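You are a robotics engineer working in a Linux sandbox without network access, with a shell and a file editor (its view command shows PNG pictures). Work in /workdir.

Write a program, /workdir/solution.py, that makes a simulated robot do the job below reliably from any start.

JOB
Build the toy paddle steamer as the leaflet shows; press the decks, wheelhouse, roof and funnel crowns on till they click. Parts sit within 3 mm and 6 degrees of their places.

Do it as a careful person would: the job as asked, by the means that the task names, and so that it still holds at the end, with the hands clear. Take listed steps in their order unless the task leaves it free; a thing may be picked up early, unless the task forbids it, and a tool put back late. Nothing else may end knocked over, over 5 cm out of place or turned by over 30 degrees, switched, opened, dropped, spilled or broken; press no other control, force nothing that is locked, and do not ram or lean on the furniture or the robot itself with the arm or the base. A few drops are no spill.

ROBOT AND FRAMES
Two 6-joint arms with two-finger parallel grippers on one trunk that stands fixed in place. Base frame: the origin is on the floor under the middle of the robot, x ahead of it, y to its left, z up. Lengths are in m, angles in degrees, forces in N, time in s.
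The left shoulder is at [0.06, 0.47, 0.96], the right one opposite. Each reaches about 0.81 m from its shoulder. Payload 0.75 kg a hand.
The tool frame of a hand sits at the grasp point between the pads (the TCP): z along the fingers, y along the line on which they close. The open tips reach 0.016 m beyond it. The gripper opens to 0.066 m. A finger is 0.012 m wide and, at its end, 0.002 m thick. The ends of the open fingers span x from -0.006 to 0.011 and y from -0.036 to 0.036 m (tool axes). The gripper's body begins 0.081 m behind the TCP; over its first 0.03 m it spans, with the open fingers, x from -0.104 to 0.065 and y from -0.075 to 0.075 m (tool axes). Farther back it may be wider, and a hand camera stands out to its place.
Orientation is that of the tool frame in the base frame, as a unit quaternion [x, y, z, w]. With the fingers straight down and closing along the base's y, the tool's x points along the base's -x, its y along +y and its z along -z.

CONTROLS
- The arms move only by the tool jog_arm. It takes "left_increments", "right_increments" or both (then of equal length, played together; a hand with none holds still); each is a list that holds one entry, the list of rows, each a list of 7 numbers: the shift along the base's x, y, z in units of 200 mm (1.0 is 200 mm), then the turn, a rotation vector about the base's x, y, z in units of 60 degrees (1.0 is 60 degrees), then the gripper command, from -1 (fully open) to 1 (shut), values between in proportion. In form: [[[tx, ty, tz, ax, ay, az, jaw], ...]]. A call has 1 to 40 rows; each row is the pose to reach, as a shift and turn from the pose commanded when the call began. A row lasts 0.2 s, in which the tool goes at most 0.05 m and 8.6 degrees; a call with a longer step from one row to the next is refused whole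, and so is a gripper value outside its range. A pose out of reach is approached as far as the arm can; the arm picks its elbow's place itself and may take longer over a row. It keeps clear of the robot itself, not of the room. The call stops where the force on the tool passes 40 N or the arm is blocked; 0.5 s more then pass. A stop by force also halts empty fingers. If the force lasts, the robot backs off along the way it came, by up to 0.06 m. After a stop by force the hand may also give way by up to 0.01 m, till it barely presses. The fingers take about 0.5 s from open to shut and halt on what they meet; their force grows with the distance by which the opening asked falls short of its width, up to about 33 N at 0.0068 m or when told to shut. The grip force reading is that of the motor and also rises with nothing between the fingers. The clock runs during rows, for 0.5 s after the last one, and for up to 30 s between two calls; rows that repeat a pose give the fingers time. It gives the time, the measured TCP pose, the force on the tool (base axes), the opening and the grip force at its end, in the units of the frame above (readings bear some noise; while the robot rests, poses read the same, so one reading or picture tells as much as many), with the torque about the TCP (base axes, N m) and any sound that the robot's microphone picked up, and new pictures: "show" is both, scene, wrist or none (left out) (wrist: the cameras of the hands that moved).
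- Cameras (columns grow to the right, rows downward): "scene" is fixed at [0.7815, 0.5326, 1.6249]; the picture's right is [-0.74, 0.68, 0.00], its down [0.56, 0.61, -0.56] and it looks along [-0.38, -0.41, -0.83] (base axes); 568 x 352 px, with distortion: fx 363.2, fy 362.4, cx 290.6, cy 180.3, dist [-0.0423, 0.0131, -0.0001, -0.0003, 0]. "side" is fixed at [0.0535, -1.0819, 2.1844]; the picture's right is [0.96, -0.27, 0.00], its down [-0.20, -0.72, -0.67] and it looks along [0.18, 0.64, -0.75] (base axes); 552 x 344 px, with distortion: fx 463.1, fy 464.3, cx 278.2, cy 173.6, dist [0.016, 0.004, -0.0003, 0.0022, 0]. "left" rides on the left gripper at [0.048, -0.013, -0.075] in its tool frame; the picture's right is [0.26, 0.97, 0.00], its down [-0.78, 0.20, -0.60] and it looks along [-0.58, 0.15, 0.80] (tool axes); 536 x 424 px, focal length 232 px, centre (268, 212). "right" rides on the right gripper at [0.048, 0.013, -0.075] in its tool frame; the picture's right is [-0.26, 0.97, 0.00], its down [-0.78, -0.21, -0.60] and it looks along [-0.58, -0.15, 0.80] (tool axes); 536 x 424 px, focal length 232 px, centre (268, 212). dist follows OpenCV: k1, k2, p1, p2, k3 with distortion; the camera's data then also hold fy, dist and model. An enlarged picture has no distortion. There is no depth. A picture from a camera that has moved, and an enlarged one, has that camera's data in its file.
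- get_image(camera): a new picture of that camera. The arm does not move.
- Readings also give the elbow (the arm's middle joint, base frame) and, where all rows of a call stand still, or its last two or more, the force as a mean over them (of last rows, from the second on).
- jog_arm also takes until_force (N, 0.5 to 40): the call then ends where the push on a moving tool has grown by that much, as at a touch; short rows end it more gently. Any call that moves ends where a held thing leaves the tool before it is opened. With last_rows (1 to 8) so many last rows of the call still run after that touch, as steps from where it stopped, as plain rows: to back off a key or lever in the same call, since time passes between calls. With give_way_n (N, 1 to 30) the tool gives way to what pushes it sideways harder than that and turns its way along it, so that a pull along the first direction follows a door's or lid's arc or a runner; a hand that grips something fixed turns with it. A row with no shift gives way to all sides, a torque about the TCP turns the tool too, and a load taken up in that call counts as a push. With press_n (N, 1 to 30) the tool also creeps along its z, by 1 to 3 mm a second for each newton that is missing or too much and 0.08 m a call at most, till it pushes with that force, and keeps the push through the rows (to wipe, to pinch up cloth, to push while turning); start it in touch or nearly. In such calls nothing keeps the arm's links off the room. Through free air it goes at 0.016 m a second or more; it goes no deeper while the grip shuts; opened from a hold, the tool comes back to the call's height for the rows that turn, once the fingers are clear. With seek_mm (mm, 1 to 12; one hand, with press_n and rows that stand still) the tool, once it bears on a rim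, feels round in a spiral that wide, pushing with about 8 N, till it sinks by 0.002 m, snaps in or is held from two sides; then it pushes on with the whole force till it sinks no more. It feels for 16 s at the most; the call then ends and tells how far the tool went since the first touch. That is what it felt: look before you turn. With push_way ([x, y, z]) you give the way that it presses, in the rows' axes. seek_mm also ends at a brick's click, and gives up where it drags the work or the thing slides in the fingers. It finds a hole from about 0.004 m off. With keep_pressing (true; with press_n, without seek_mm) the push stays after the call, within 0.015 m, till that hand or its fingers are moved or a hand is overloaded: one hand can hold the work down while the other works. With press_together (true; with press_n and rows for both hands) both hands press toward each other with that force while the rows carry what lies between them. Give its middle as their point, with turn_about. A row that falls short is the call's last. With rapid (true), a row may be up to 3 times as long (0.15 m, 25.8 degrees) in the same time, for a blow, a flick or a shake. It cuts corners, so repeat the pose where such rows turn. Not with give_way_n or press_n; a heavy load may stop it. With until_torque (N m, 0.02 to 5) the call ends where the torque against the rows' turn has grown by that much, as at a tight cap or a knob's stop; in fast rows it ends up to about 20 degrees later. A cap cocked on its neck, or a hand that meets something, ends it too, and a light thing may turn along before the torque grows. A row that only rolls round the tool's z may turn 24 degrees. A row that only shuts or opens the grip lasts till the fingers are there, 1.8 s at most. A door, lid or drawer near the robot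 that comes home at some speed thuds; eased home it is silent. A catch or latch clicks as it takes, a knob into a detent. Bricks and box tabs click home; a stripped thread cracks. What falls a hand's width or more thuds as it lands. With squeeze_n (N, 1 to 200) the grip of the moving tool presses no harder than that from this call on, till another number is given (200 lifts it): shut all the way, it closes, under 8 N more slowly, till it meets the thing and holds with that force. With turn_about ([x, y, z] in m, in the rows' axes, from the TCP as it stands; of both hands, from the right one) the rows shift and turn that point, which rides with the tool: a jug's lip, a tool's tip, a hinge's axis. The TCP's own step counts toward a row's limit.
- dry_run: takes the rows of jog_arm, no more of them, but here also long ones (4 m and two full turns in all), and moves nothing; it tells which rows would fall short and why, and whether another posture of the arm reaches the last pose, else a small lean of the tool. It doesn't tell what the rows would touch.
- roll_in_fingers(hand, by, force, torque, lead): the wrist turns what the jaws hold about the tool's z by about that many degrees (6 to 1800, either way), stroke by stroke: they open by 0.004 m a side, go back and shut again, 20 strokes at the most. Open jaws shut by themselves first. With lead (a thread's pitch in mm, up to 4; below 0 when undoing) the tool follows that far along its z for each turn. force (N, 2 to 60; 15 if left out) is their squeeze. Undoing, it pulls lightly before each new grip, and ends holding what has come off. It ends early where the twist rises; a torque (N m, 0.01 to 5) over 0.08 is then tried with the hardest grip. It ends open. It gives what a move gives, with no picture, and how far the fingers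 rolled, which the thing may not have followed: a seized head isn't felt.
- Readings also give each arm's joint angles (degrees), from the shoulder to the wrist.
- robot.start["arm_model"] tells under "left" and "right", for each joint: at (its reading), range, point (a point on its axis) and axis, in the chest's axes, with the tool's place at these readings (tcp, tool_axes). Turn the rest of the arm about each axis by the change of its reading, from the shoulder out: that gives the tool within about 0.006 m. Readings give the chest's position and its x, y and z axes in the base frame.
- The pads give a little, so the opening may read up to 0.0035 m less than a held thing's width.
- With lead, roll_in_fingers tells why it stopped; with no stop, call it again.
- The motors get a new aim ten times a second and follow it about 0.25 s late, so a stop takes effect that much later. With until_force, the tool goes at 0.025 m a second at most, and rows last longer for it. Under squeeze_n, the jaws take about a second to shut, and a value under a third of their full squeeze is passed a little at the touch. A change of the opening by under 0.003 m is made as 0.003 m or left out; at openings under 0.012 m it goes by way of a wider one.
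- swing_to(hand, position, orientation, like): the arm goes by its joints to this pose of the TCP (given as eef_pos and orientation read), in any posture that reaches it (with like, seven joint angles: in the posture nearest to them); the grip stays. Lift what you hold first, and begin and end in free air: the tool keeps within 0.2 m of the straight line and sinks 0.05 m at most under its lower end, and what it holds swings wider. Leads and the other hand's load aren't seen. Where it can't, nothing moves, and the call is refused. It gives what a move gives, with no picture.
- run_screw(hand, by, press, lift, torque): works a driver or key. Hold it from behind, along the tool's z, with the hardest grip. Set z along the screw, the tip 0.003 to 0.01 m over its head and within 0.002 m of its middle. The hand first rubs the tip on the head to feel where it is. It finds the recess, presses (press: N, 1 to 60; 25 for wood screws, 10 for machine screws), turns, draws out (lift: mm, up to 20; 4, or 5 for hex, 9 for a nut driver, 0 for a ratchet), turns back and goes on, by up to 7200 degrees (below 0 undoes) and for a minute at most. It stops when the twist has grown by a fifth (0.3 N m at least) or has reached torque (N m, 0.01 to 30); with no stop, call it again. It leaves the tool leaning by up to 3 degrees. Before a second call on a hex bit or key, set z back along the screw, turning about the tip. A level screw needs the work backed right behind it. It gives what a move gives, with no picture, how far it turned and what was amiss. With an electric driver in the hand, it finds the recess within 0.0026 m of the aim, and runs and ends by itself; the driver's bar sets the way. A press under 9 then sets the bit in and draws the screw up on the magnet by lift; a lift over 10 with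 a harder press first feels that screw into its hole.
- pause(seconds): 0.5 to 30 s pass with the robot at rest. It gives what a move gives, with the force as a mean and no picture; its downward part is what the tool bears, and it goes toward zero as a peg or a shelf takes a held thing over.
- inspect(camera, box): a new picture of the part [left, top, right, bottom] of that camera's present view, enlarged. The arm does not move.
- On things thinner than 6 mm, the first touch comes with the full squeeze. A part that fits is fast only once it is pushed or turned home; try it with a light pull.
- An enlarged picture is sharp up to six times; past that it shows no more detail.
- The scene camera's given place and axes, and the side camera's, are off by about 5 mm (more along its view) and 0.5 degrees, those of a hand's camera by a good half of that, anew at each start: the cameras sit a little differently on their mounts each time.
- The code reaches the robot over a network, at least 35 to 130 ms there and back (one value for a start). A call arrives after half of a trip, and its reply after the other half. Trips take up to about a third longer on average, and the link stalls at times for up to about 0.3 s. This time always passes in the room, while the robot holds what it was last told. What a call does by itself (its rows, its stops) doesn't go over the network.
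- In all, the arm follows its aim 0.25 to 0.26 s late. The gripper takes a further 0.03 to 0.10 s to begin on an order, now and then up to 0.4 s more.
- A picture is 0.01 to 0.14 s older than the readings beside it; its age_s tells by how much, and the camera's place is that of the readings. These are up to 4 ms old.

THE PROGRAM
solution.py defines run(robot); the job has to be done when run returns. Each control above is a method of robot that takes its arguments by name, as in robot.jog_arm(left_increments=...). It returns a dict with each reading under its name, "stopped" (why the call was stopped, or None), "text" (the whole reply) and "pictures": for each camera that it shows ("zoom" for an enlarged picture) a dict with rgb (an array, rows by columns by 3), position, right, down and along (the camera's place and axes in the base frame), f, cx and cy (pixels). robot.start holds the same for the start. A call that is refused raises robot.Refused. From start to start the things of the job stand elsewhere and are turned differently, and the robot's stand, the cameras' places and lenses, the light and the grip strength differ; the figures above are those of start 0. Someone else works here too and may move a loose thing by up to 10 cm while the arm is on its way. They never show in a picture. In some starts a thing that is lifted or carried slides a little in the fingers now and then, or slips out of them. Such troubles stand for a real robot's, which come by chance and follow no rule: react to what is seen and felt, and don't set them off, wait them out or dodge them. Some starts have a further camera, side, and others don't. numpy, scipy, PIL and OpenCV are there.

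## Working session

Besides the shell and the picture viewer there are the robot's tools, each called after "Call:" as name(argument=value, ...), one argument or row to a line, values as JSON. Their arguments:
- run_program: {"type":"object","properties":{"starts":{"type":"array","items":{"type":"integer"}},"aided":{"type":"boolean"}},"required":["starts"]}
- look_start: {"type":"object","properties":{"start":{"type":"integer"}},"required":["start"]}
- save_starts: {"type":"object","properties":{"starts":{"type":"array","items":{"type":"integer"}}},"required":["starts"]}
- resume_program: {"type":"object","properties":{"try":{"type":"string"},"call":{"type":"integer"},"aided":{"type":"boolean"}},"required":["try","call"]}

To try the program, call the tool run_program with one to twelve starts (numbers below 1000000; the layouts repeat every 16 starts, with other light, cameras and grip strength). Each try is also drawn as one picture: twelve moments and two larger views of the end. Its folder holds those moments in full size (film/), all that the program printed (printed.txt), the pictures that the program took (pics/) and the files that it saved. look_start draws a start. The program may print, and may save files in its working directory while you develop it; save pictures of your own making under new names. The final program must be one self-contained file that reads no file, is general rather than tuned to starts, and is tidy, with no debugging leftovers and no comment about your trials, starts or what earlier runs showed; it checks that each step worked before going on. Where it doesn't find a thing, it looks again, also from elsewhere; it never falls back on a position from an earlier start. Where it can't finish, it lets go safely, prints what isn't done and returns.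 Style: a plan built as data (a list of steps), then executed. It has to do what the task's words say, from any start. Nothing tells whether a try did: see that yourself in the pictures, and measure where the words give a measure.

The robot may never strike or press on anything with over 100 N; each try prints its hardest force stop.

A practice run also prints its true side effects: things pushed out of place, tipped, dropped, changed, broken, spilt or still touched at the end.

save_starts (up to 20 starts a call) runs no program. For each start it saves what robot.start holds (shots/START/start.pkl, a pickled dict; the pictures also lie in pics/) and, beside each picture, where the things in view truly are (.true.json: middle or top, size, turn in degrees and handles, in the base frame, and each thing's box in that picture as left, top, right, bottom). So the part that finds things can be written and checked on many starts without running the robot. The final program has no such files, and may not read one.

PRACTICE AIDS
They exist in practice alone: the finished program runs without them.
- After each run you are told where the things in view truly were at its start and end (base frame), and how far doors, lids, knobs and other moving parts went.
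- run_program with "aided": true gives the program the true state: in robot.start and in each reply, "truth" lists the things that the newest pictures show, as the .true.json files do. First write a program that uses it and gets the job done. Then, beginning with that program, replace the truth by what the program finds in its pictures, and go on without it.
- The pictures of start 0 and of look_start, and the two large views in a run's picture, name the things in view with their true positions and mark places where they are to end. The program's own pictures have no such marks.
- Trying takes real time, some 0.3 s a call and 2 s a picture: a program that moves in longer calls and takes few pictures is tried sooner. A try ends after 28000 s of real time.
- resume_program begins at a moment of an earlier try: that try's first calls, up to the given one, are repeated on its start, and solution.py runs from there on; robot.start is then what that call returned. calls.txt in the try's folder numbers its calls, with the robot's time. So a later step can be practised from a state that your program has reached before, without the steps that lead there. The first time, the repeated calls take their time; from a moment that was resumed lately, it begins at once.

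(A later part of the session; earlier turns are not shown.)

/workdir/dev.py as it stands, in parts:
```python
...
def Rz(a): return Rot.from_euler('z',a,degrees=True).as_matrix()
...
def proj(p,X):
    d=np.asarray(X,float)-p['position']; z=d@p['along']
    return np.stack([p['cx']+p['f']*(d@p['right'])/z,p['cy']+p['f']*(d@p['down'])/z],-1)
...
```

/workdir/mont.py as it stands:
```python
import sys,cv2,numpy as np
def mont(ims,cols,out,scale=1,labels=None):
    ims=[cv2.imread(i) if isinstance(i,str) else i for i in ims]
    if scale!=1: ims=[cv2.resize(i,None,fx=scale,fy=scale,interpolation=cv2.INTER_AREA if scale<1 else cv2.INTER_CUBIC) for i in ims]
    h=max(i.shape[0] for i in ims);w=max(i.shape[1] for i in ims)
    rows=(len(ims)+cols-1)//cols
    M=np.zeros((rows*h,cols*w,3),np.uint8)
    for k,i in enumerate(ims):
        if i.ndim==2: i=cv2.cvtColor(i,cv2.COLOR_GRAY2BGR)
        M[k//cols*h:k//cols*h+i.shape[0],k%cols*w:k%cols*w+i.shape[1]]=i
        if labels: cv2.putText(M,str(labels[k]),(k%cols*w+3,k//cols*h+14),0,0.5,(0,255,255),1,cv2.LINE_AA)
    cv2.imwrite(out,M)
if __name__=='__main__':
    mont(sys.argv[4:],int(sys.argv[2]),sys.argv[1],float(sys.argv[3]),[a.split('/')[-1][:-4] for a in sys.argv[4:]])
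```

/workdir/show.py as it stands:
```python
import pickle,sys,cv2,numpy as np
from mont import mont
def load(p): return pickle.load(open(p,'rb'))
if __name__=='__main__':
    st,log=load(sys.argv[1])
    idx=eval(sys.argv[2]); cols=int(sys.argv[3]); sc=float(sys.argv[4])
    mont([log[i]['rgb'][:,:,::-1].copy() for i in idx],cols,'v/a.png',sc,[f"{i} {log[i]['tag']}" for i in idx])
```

View /workdir/v/b.png

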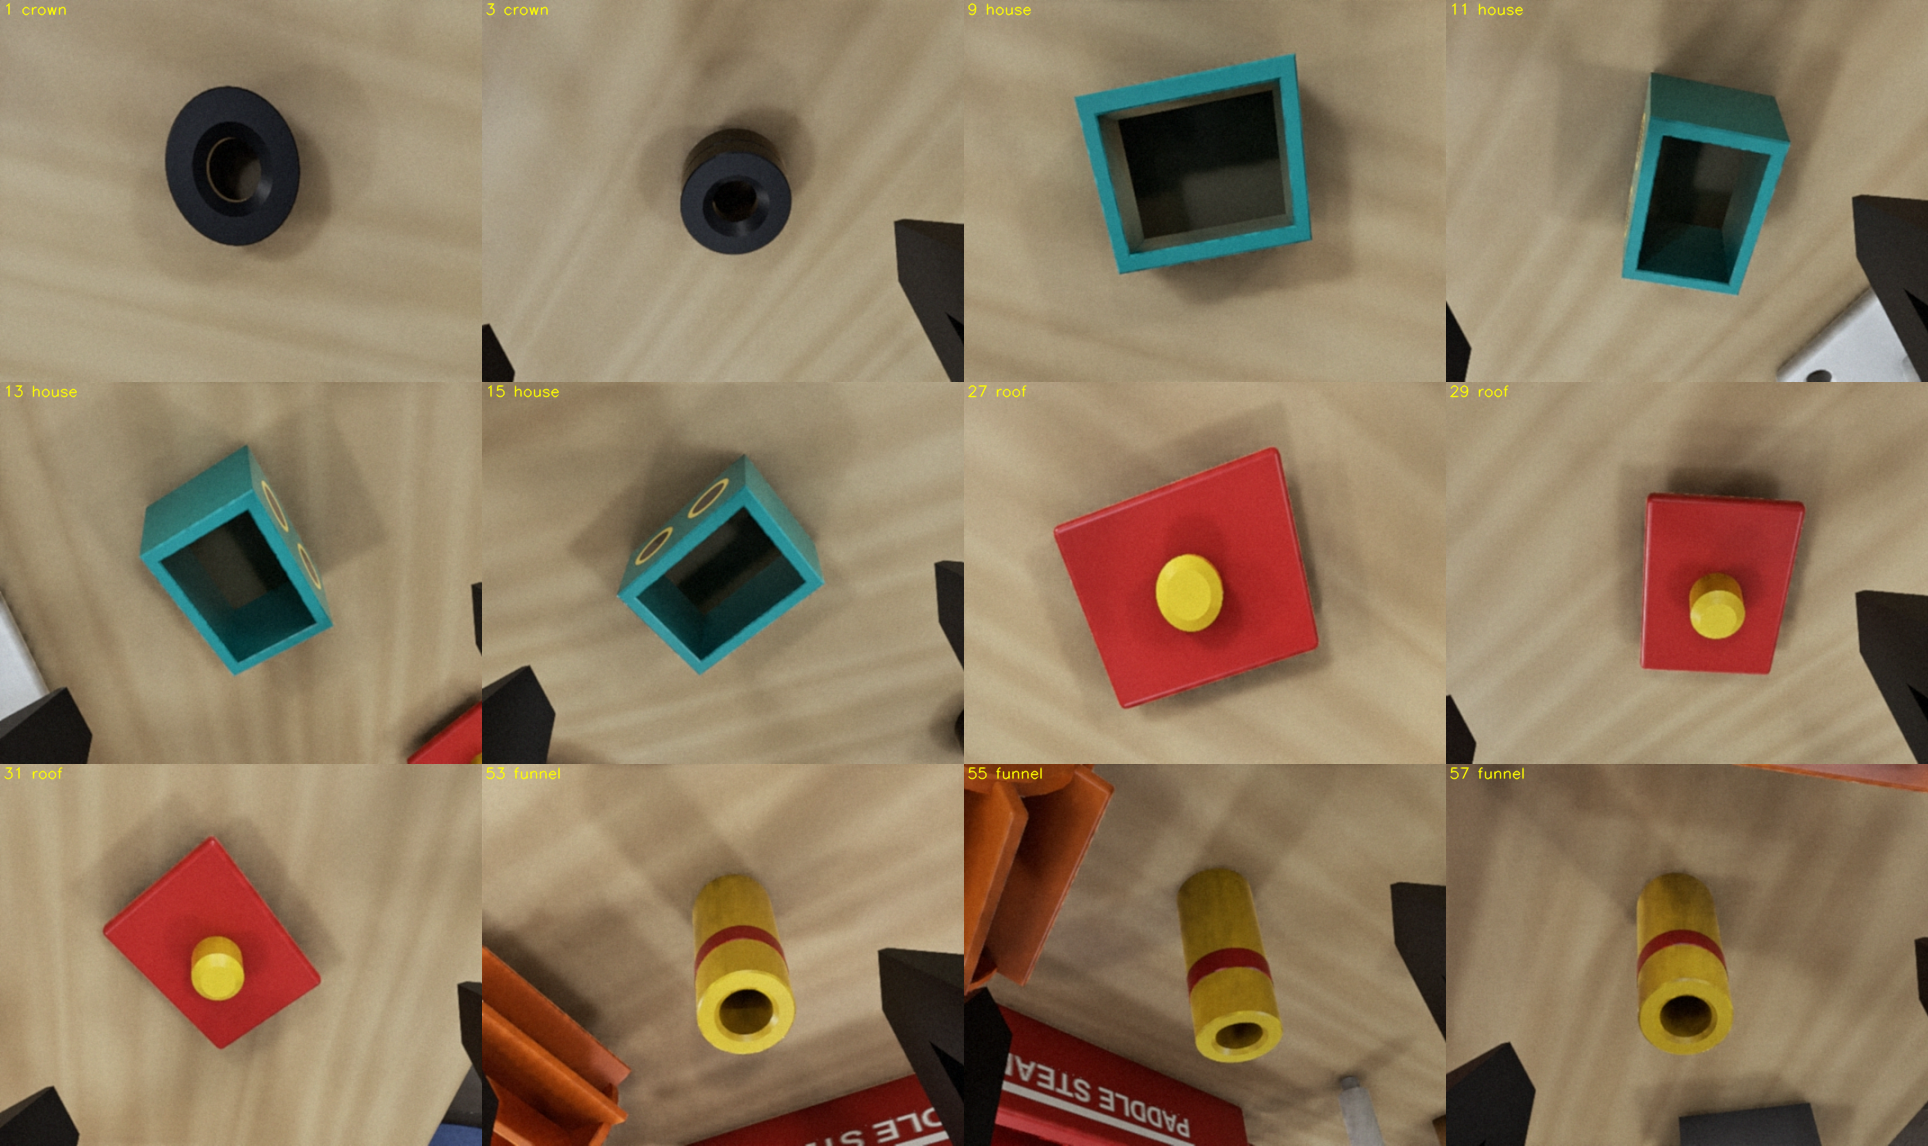

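View /workdir/v/c.png

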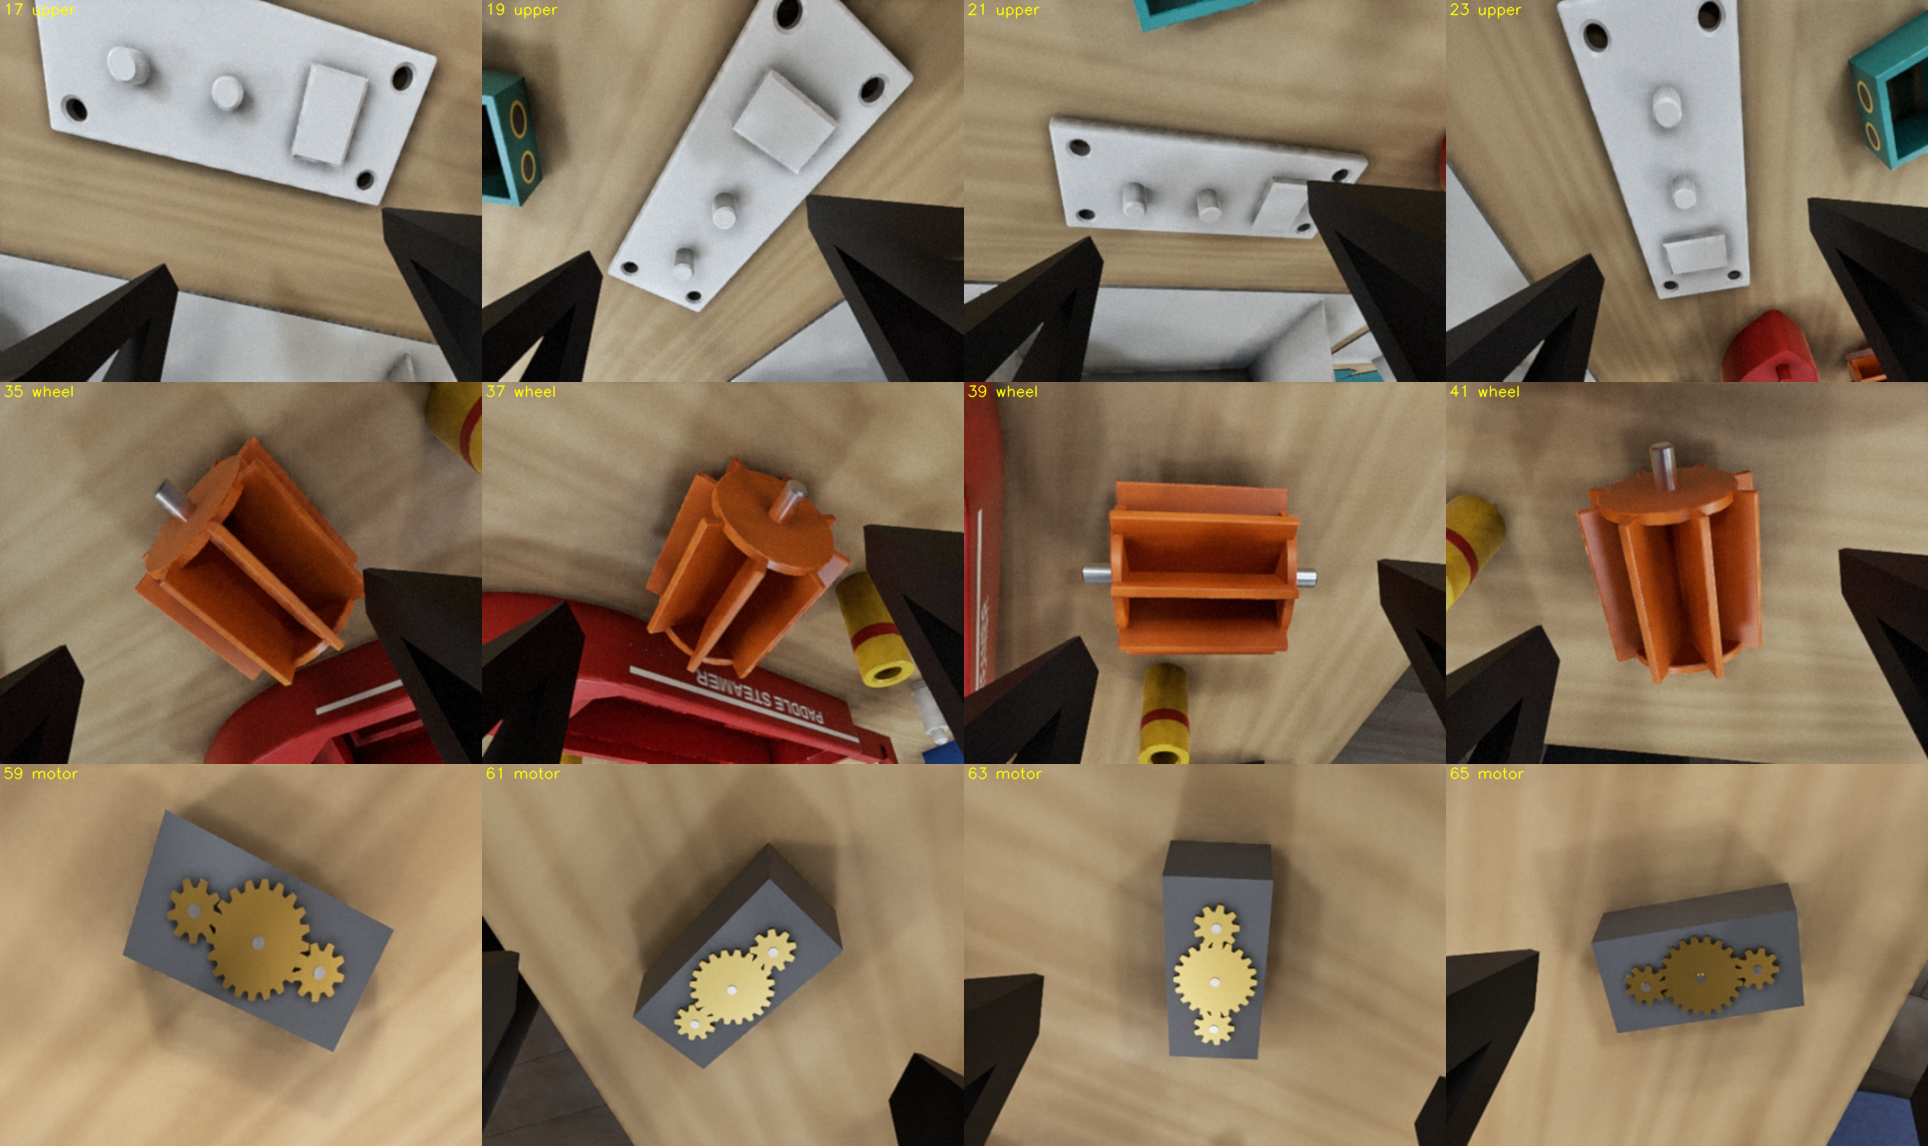

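View /workdir/v/a.png

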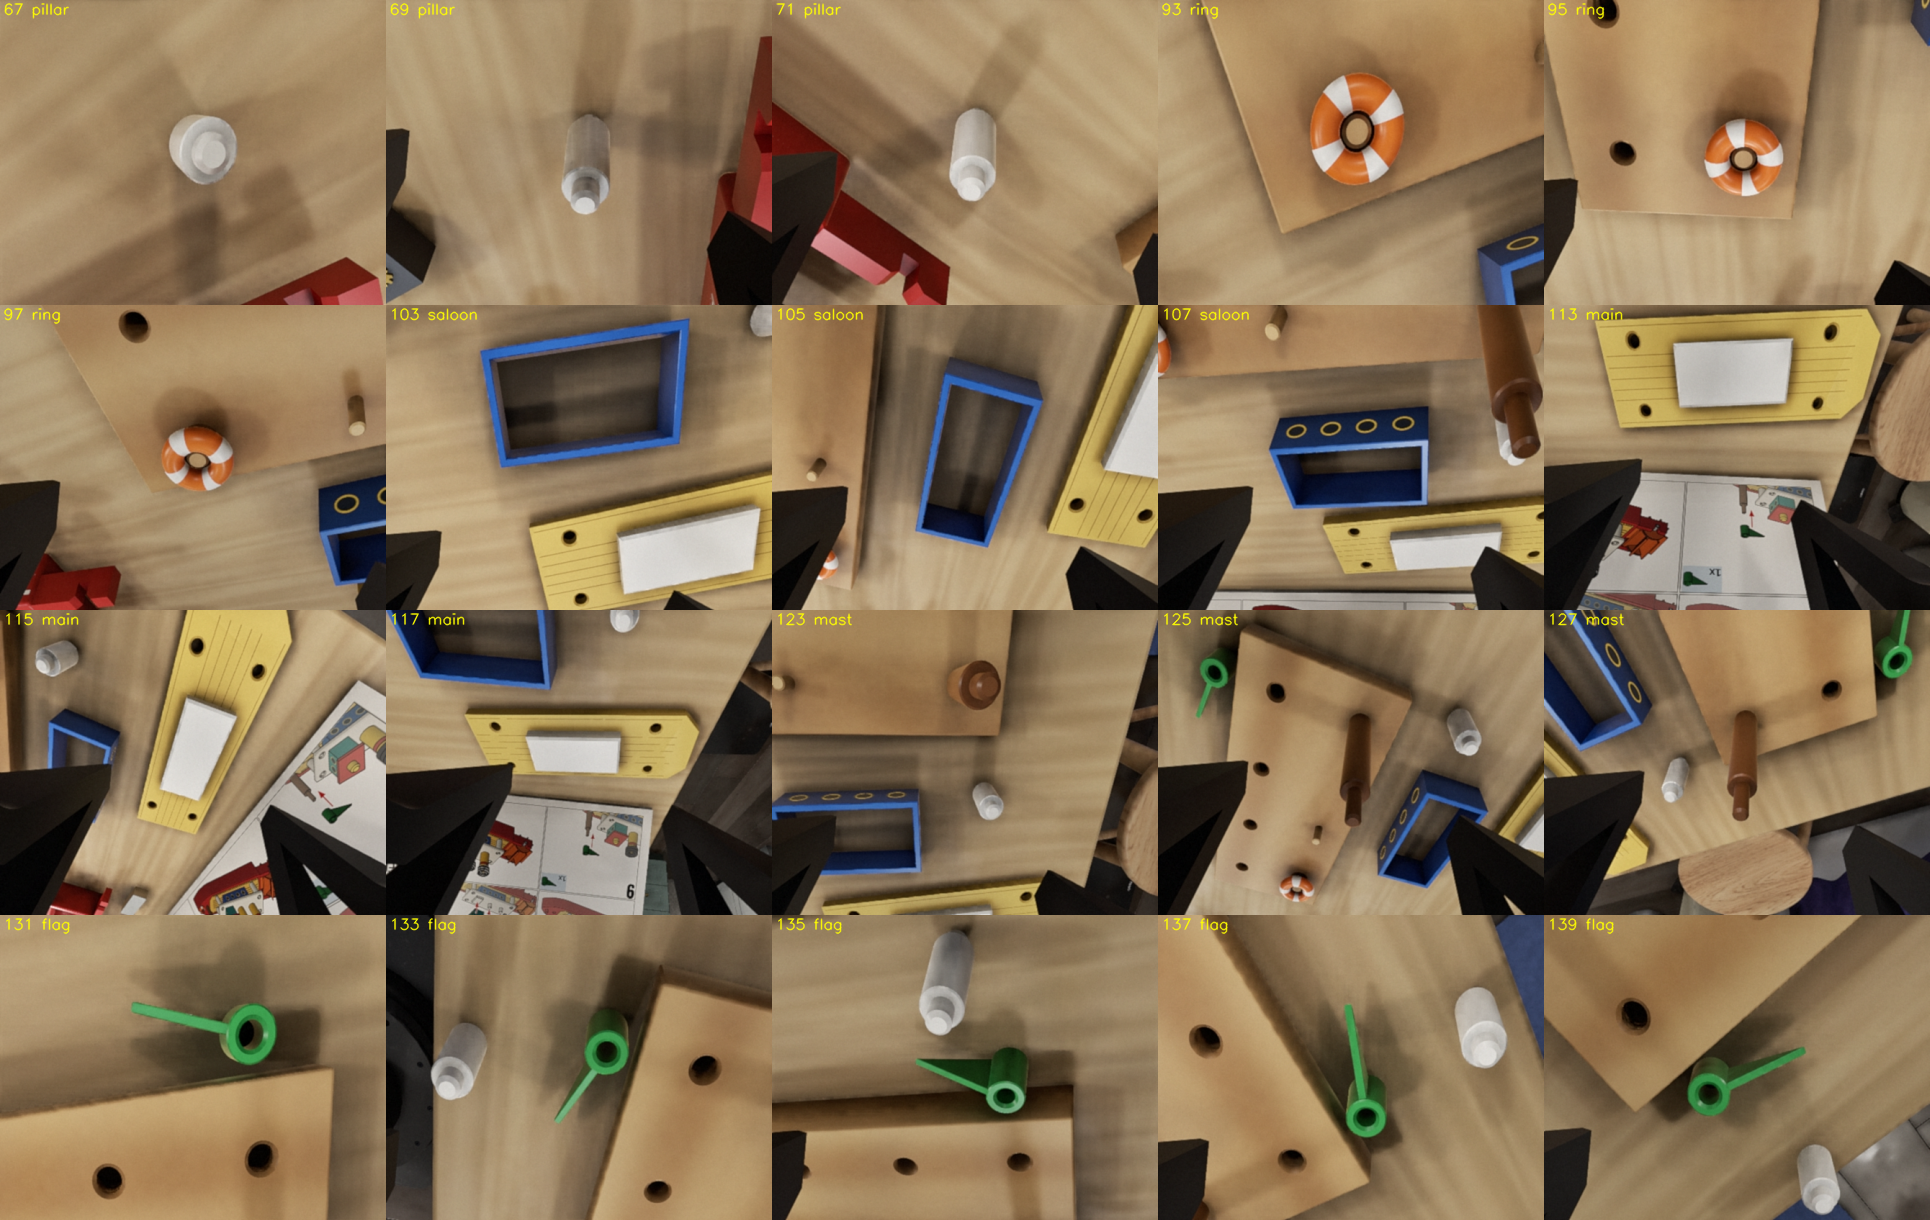

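```bash
cd /workdir && python3 mont.py v/a.png 4 0.9 runs/004_start7/pics/0{04,05,06,07,08,09,10,11,12,13,14,15,16,17,18}_zoom.png
```

```text
(no output)
```

View /workdir/v/a.png

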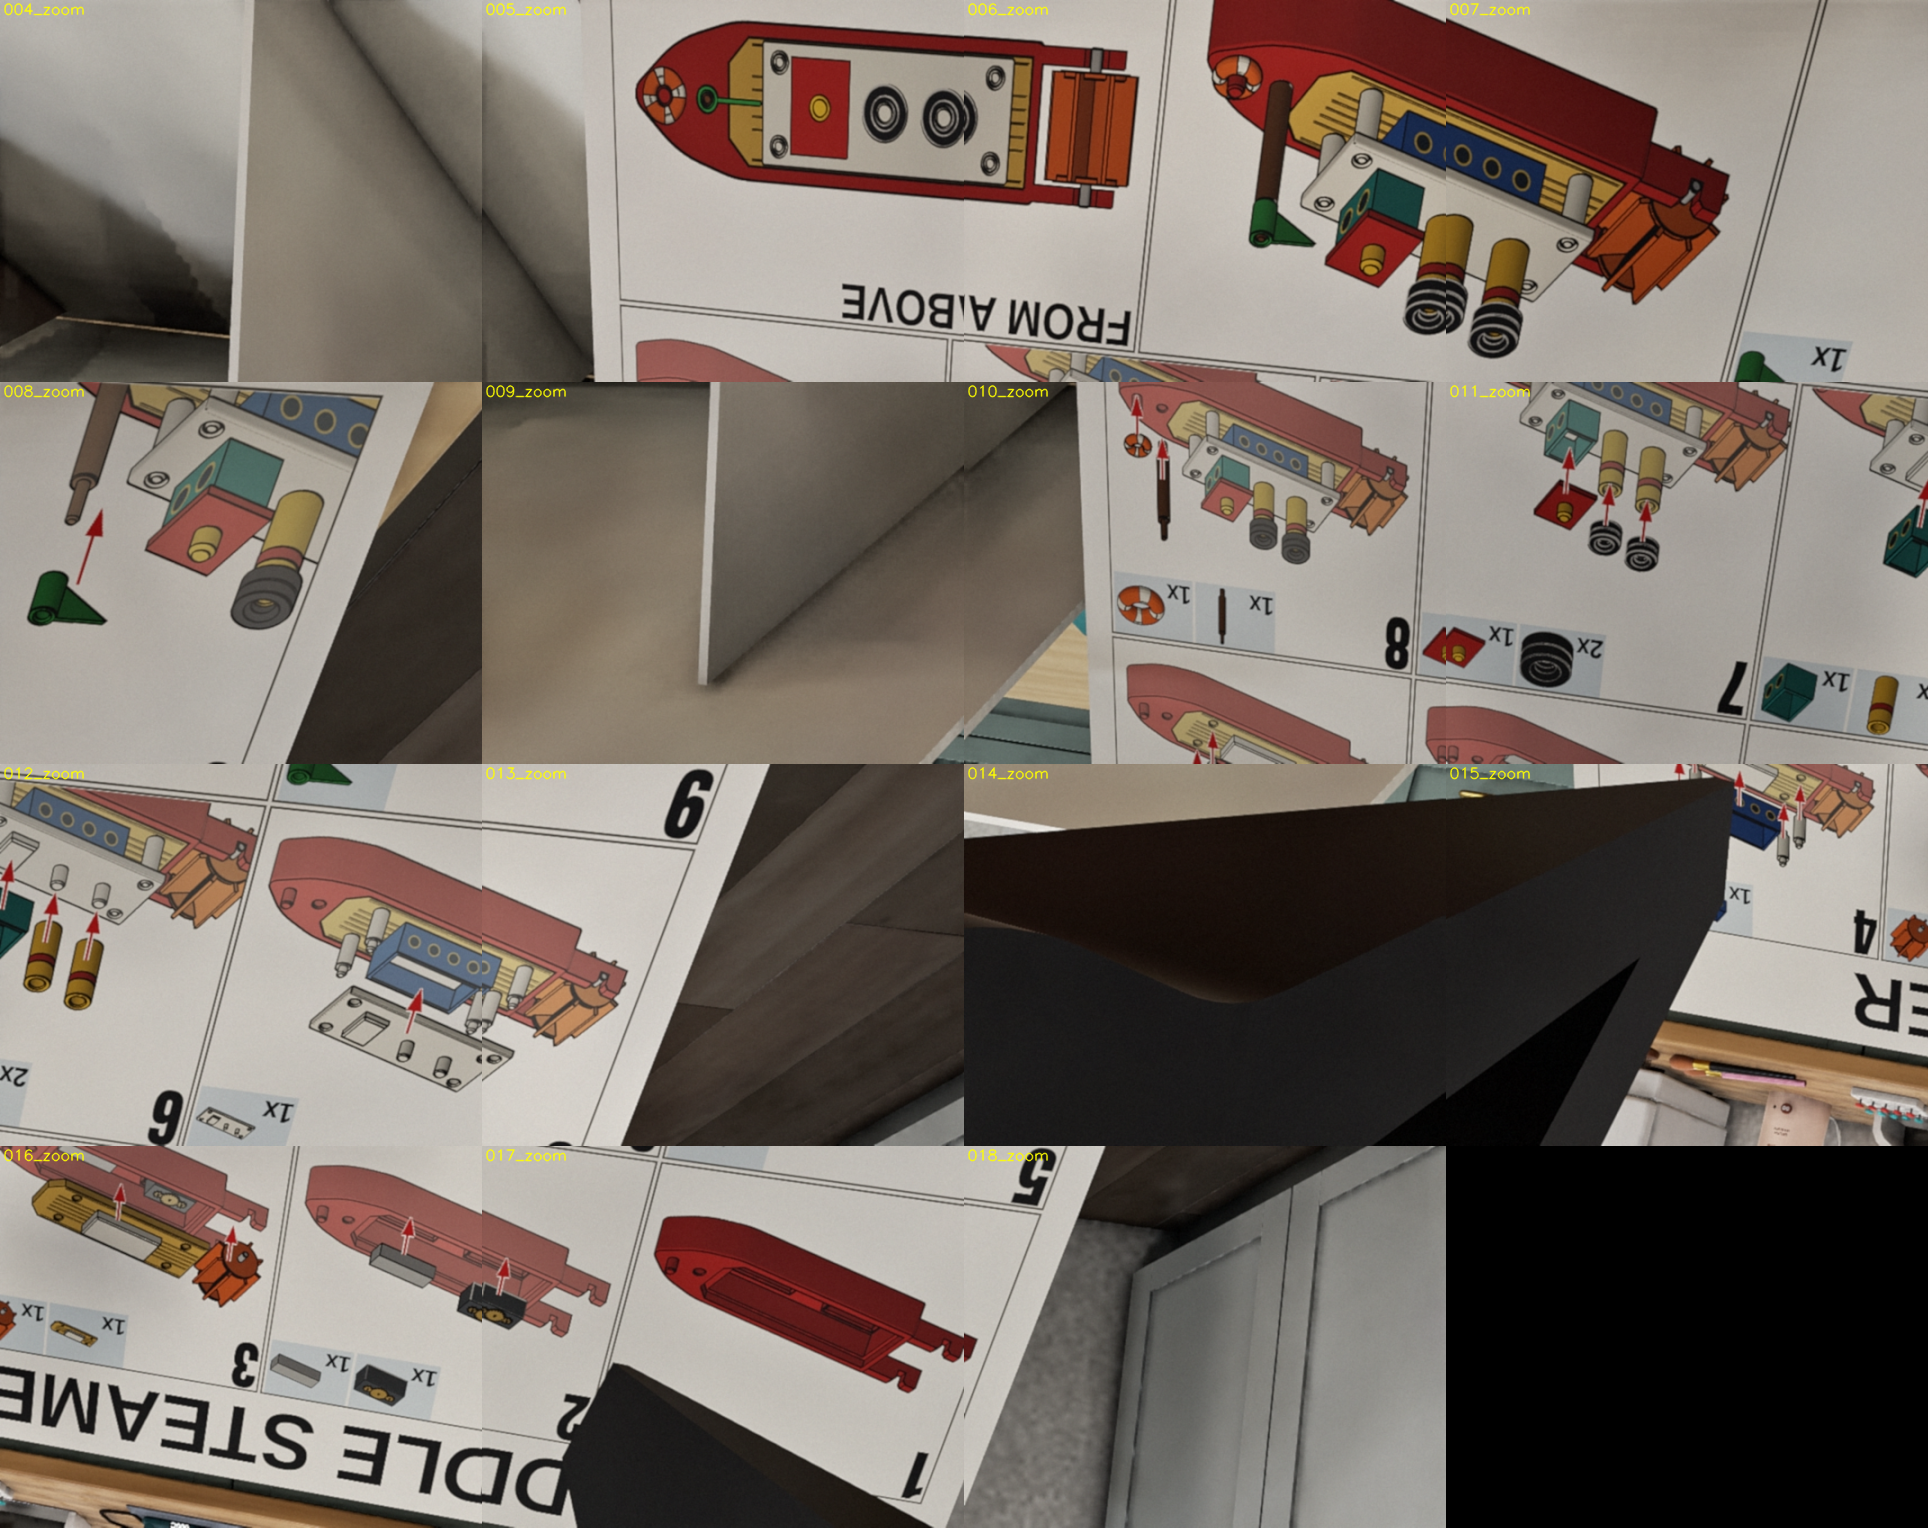

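```bash
cd /workdir && cat > ortho.py <<'EOF'
from show import *
from dev import *
def ortho(p,c,yaw,z,w,h,s=4,grid=10):
    xs=(np.arange(w*s)/s-w/2); ys=(h/2-np.arange(h*s)/s)
    X,Y=np.meshgrid(xs,ys); P=np.stack([X,Y,0*X],-1)/1000@Rz(yaw).T+[c[0],c[1],z]
    uv=proj(p,P).astype(np.float32)-0.5
    im=cv2.remap(p['rgb'][:,:,::-1].copy(),uv[...,0],uv[...,1],cv2.INTER_CUBIC)
    o=im.copy()
    for x in range(-(w//2//grid)*grid,w//2+1,grid):
        cv2.line(o,(int((x+w/2)*s),0),(int((x+w/2)*s),h*s),(255,255,0),1)
        if x%20==0: cv2.putText(im,str(x),(int((x+w/2)*s)-10,h*s-3),0,0.4,(0,255,255),1);cv2.putText(o,str(x),(int((x+w/2)*s)-10,h*s-3),0,0.4,(0,255,255),1)
    for y in range(-(h//2//grid)*grid,h//2+1,grid): cv2.line(o,(0,int((h/2-y)*s)),(w*s,int((h/2-y)*s)),(255,255,0),1)
    return cv2.addWeighted(im,0.75,o,0.25,0)
if __name__=='__main__':
    st,log=load('runs/008_start7/log.pkl')
    ims=[ortho(log[i],(0.467,0.041),-91,0.734+0.034,320,100,3) for i in (42,48,74,84)]
    ims+=[ortho(log[113],(0.514,0.385),98,0.742,200,70,4),ortho(log[16],(0.516,-0.192),95,0.742,200,70,4),ortho(log[122],(0.35,0.318),-90,0.752,240,100,3),ortho(log[92],(0.35,0.318),-90,0.752,240,100,3)]
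    mont(ims,2,'v/a.png')
EOF
python3 ortho.py; python3 - <<'EOF'
import sys; sys.path.insert(0,'/workdir')
from show import *
import glob
seen={}
for f in sorted(glob.glob('runs/01[67]_start*/log.pkl')):
    st,log=load(f)
    for p in log:
        for t in (p['truth'] or {}).get('things',[]) if isinstance(p['truth'],dict) else (p['truth'] or []):
            seen.setdefault(t['name'],set()).add(tuple(t['size']))
print(seen); print(log[0]['truth'])
EOF
```

```text
{'boat hull': {(0.28, 0.072, 0.048)}, 'ballast bar': {(0.056, 0.018, 0.014)}, 'clockwork motor': {(0.044, 0.022, 0.02)}, 'paddle wheel': {(0.047, 0.047, 0.07)}, 'deck pillar': {(0.012, 0.012, 0.04)}, 'boat funnel': {(0.018, 0.019, 0.044)}, 'boat saloon': {(0.076, 0.04, 0.026)}, 'boat mast': {(0.012, 0.012, 0.094)}, 'boat flag': {(0.038, 0.012, 0.018)}, 'life ring': {(0.025, 0.026, 0.008)}, 'main deck': {(0.168, 0.058, 0.017)}, 'funnel crown': {(0.025, 0.026, 0.013)}}
[{'name': 'boat hull', 'centre': [0.526, 0.036, 0.758], 'size': [0.28, 0.072, 0.048], 'yaw': -85.0, 'tilt': 0, 'foot_top_z': [0.734, 0.782]}, {'name': 'ballast bar', 'centre': [0.32, 0.118, 0.741], 'size': [0.056, 0.018, 0.014], 'yaw': -167.0, 'tilt': 0, 'foot_top_z': [0.734, 0.748]}, {'name': 'clockwork motor', 'centre': [0.425, 0.035, 0.744], 'size': [0.044, 0.022, 0.02], 'yaw': -54.0, 'tilt': 0, 'foot_top_z': [0.734, 0.754]}, {'name': 'paddle wheel', 'centre': [0.429, -0.058, 0.758], 'size': [0.047, 0.047, 0.07], 'yaw': -87.0, 'tilt': 90, 'foot_top_z': [0.734, 0.782]}, {'name': 'deck pillar', 'centre': [0.37, 0.358, 0.754], 'size': [0.012, 0.012, 0.04], 'yaw': -51.0, 'tilt': 0, 'foot_top_z': [0.734, 0.774]}, {'name': 'deck pillar', 'centre': [0.277, 0.079, 0.754], 'size': [0.012, 0.012, 0.04], 'yaw': 103.0, 'tilt': 0, 'foot_top_z': [0.734, 0.774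]}, {'name': 'deck pillar', 'centre': [0.261, 0.11, 0.754], 'size': [0.012, 0.012, 0.04], 'yaw': -58.0, 'tilt': 0, 'foot_top_z': [0.734, 0.774]}, {'name': 'deck pillar', 'centre': [0.275, 0.393, 0.754], 'size': [0.012, 0.012, 0.04], 'yaw': 82.0, 'tilt': 0, 'foot_top_z': [0.734, 0.774]}, {'name': 'boat funnel', 'centre': [0.63, -0.341, 0.756], 'size': [0.018, 0.019, 0.044], 'yaw': 44.0, 'tilt': 0, 'foot_top_z': [0.734, 0.778]}, {'name': 'boat funnel', 'centre': [0.343, -0.057, 0.756], 'size': [0.018, 0.019, 0.044], 'yaw': -31.0, 'tilt': 0, 'foot_top_z': [0.734, 0.778]}, {'name': 'boat saloon', 'centre': [0.389, 0.301, 0.747], 'size': [0.076, 0.04, 0.026], 'yaw': -76.0, 'tilt': 0, 'foot_top_z': [0.734, 0.76]}, {'name': 'boat mast', 'centre': [0.302, 0.354, 0.785], 'size': [0.012, 0.012, 0.094], 'yaw': -73.0, 'tilt': 0, 'foot_top_z': [0.738, 0.832]}, {'name': 'boat flag', 'centre': [0.412, 0.324, 0.739], 'size': [0.038, 0.012, 0.018], 'yaw': -52.0, 'tilt': 90, 'foot_top_z': [0.73, 0.748]}, {'name': 'life ring', 'centre': [0.339, 0.229, 0.763], 'size': [0.025, 0.026, 0.008], 'yaw': -73.0, 'tilt': 0, 'foot_top_z': [0.759, 0.767]}, {'name': 'main deck', 'centre': [0.462, 0.335, 0.743], 'size': [0.168, 0.058, 0.017], 'yaw': 115.0, 'tilt': 0, 'foot_top_z': [0.734, 0.751]}, {'name': 'funnel crown', 'centre': [0.42, -0.243, 0.741], 'size': [0.025, 0.026, 0.013], 'yaw': 66.0, 'tilt': 0, 'foot_top_z': [0.734, 0.747]}]
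```

View /workdir/v/a.png

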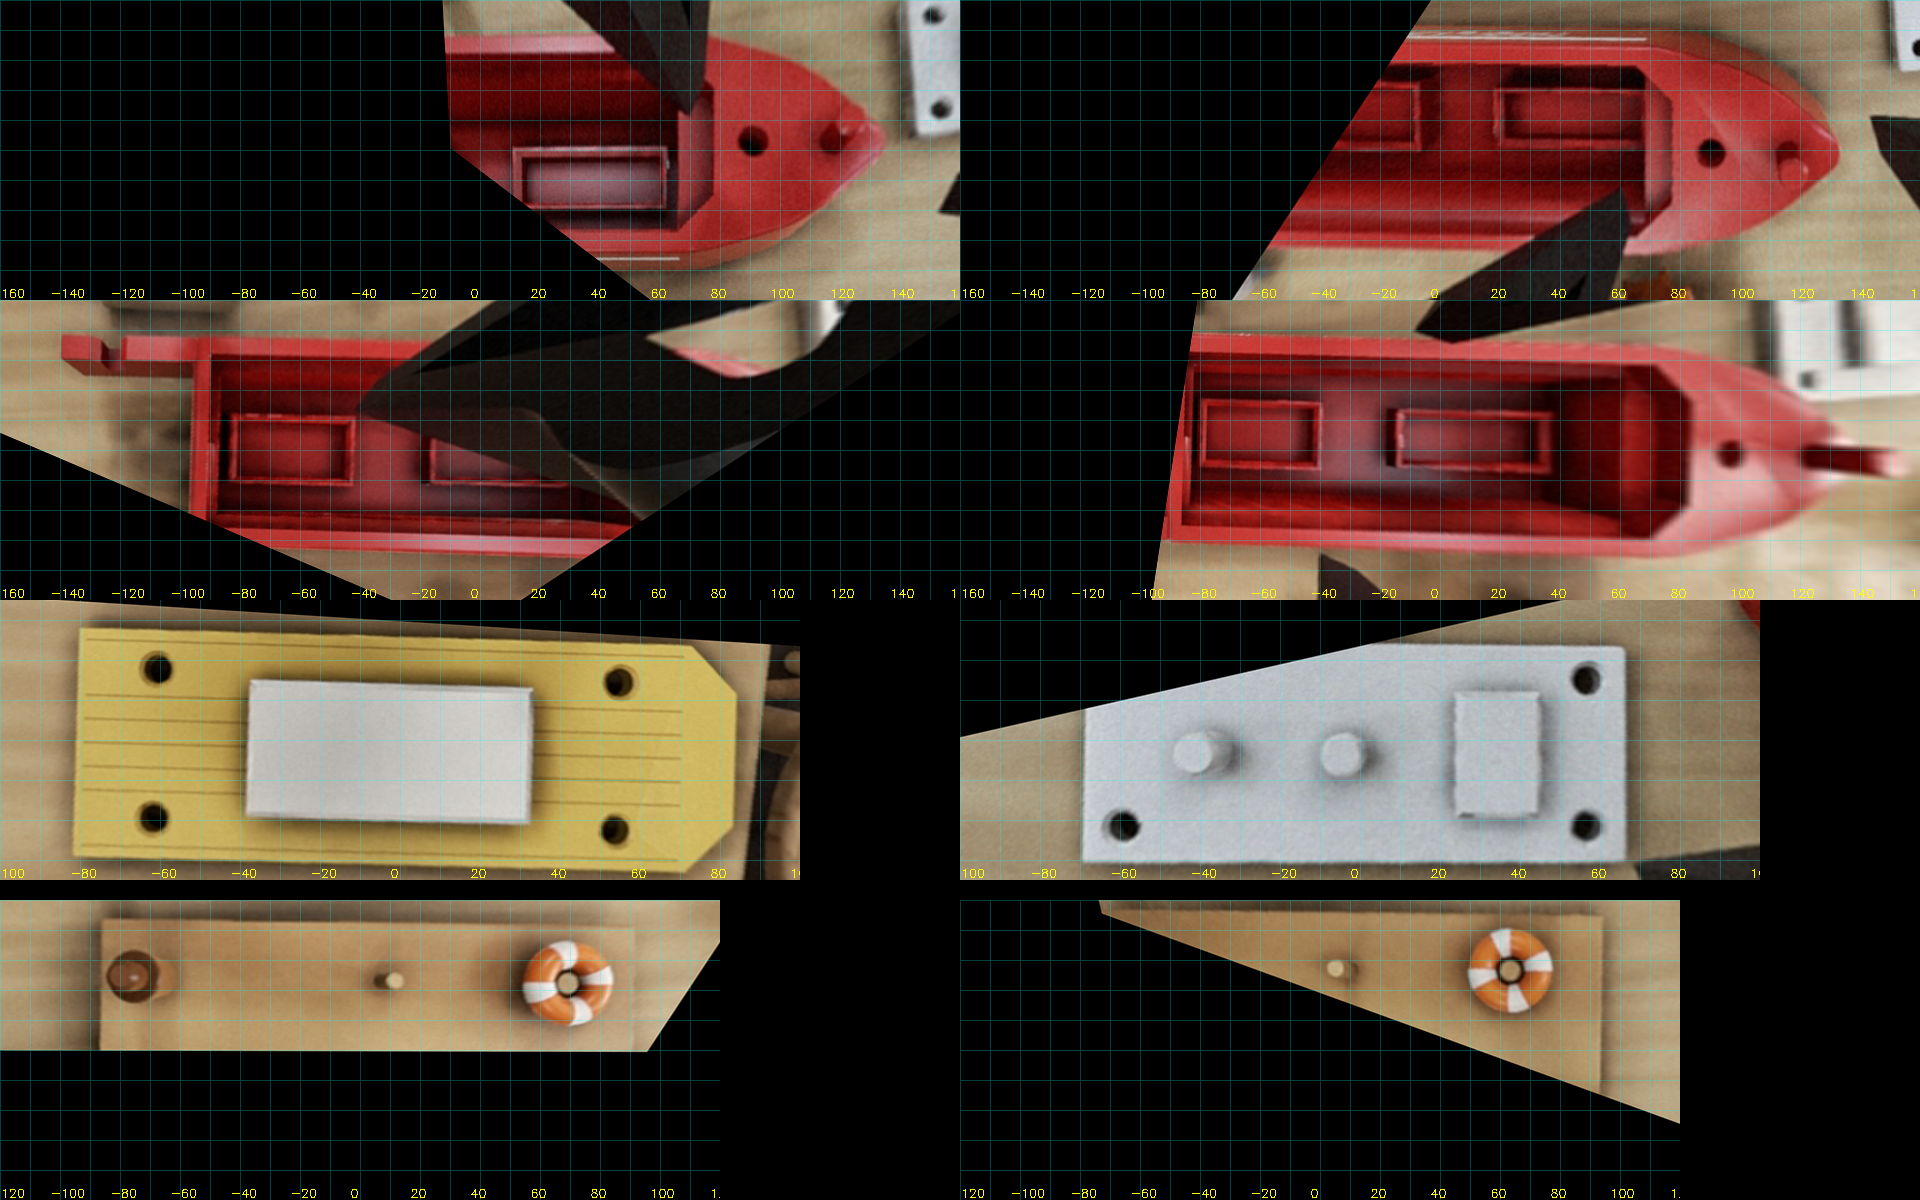

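```bash
cd /workdir && python3 - <<'EOF'
from show import *
A=[];B=[]
for s in range(16):
    st,log=load(f'runs/01{6+s//8}_start{s}/log.pkl')
    A.append(log[16]['rgb'][:,:,::-1].copy()); B.append(log[40]['rgb'][:,:,::-1].copy())
mont(A,4,'v/a.png',0.85,list(range(16))); mont(B,4,'v/b.png',0.85,list(range(16)))
EOF
```

```text
(no output)
```

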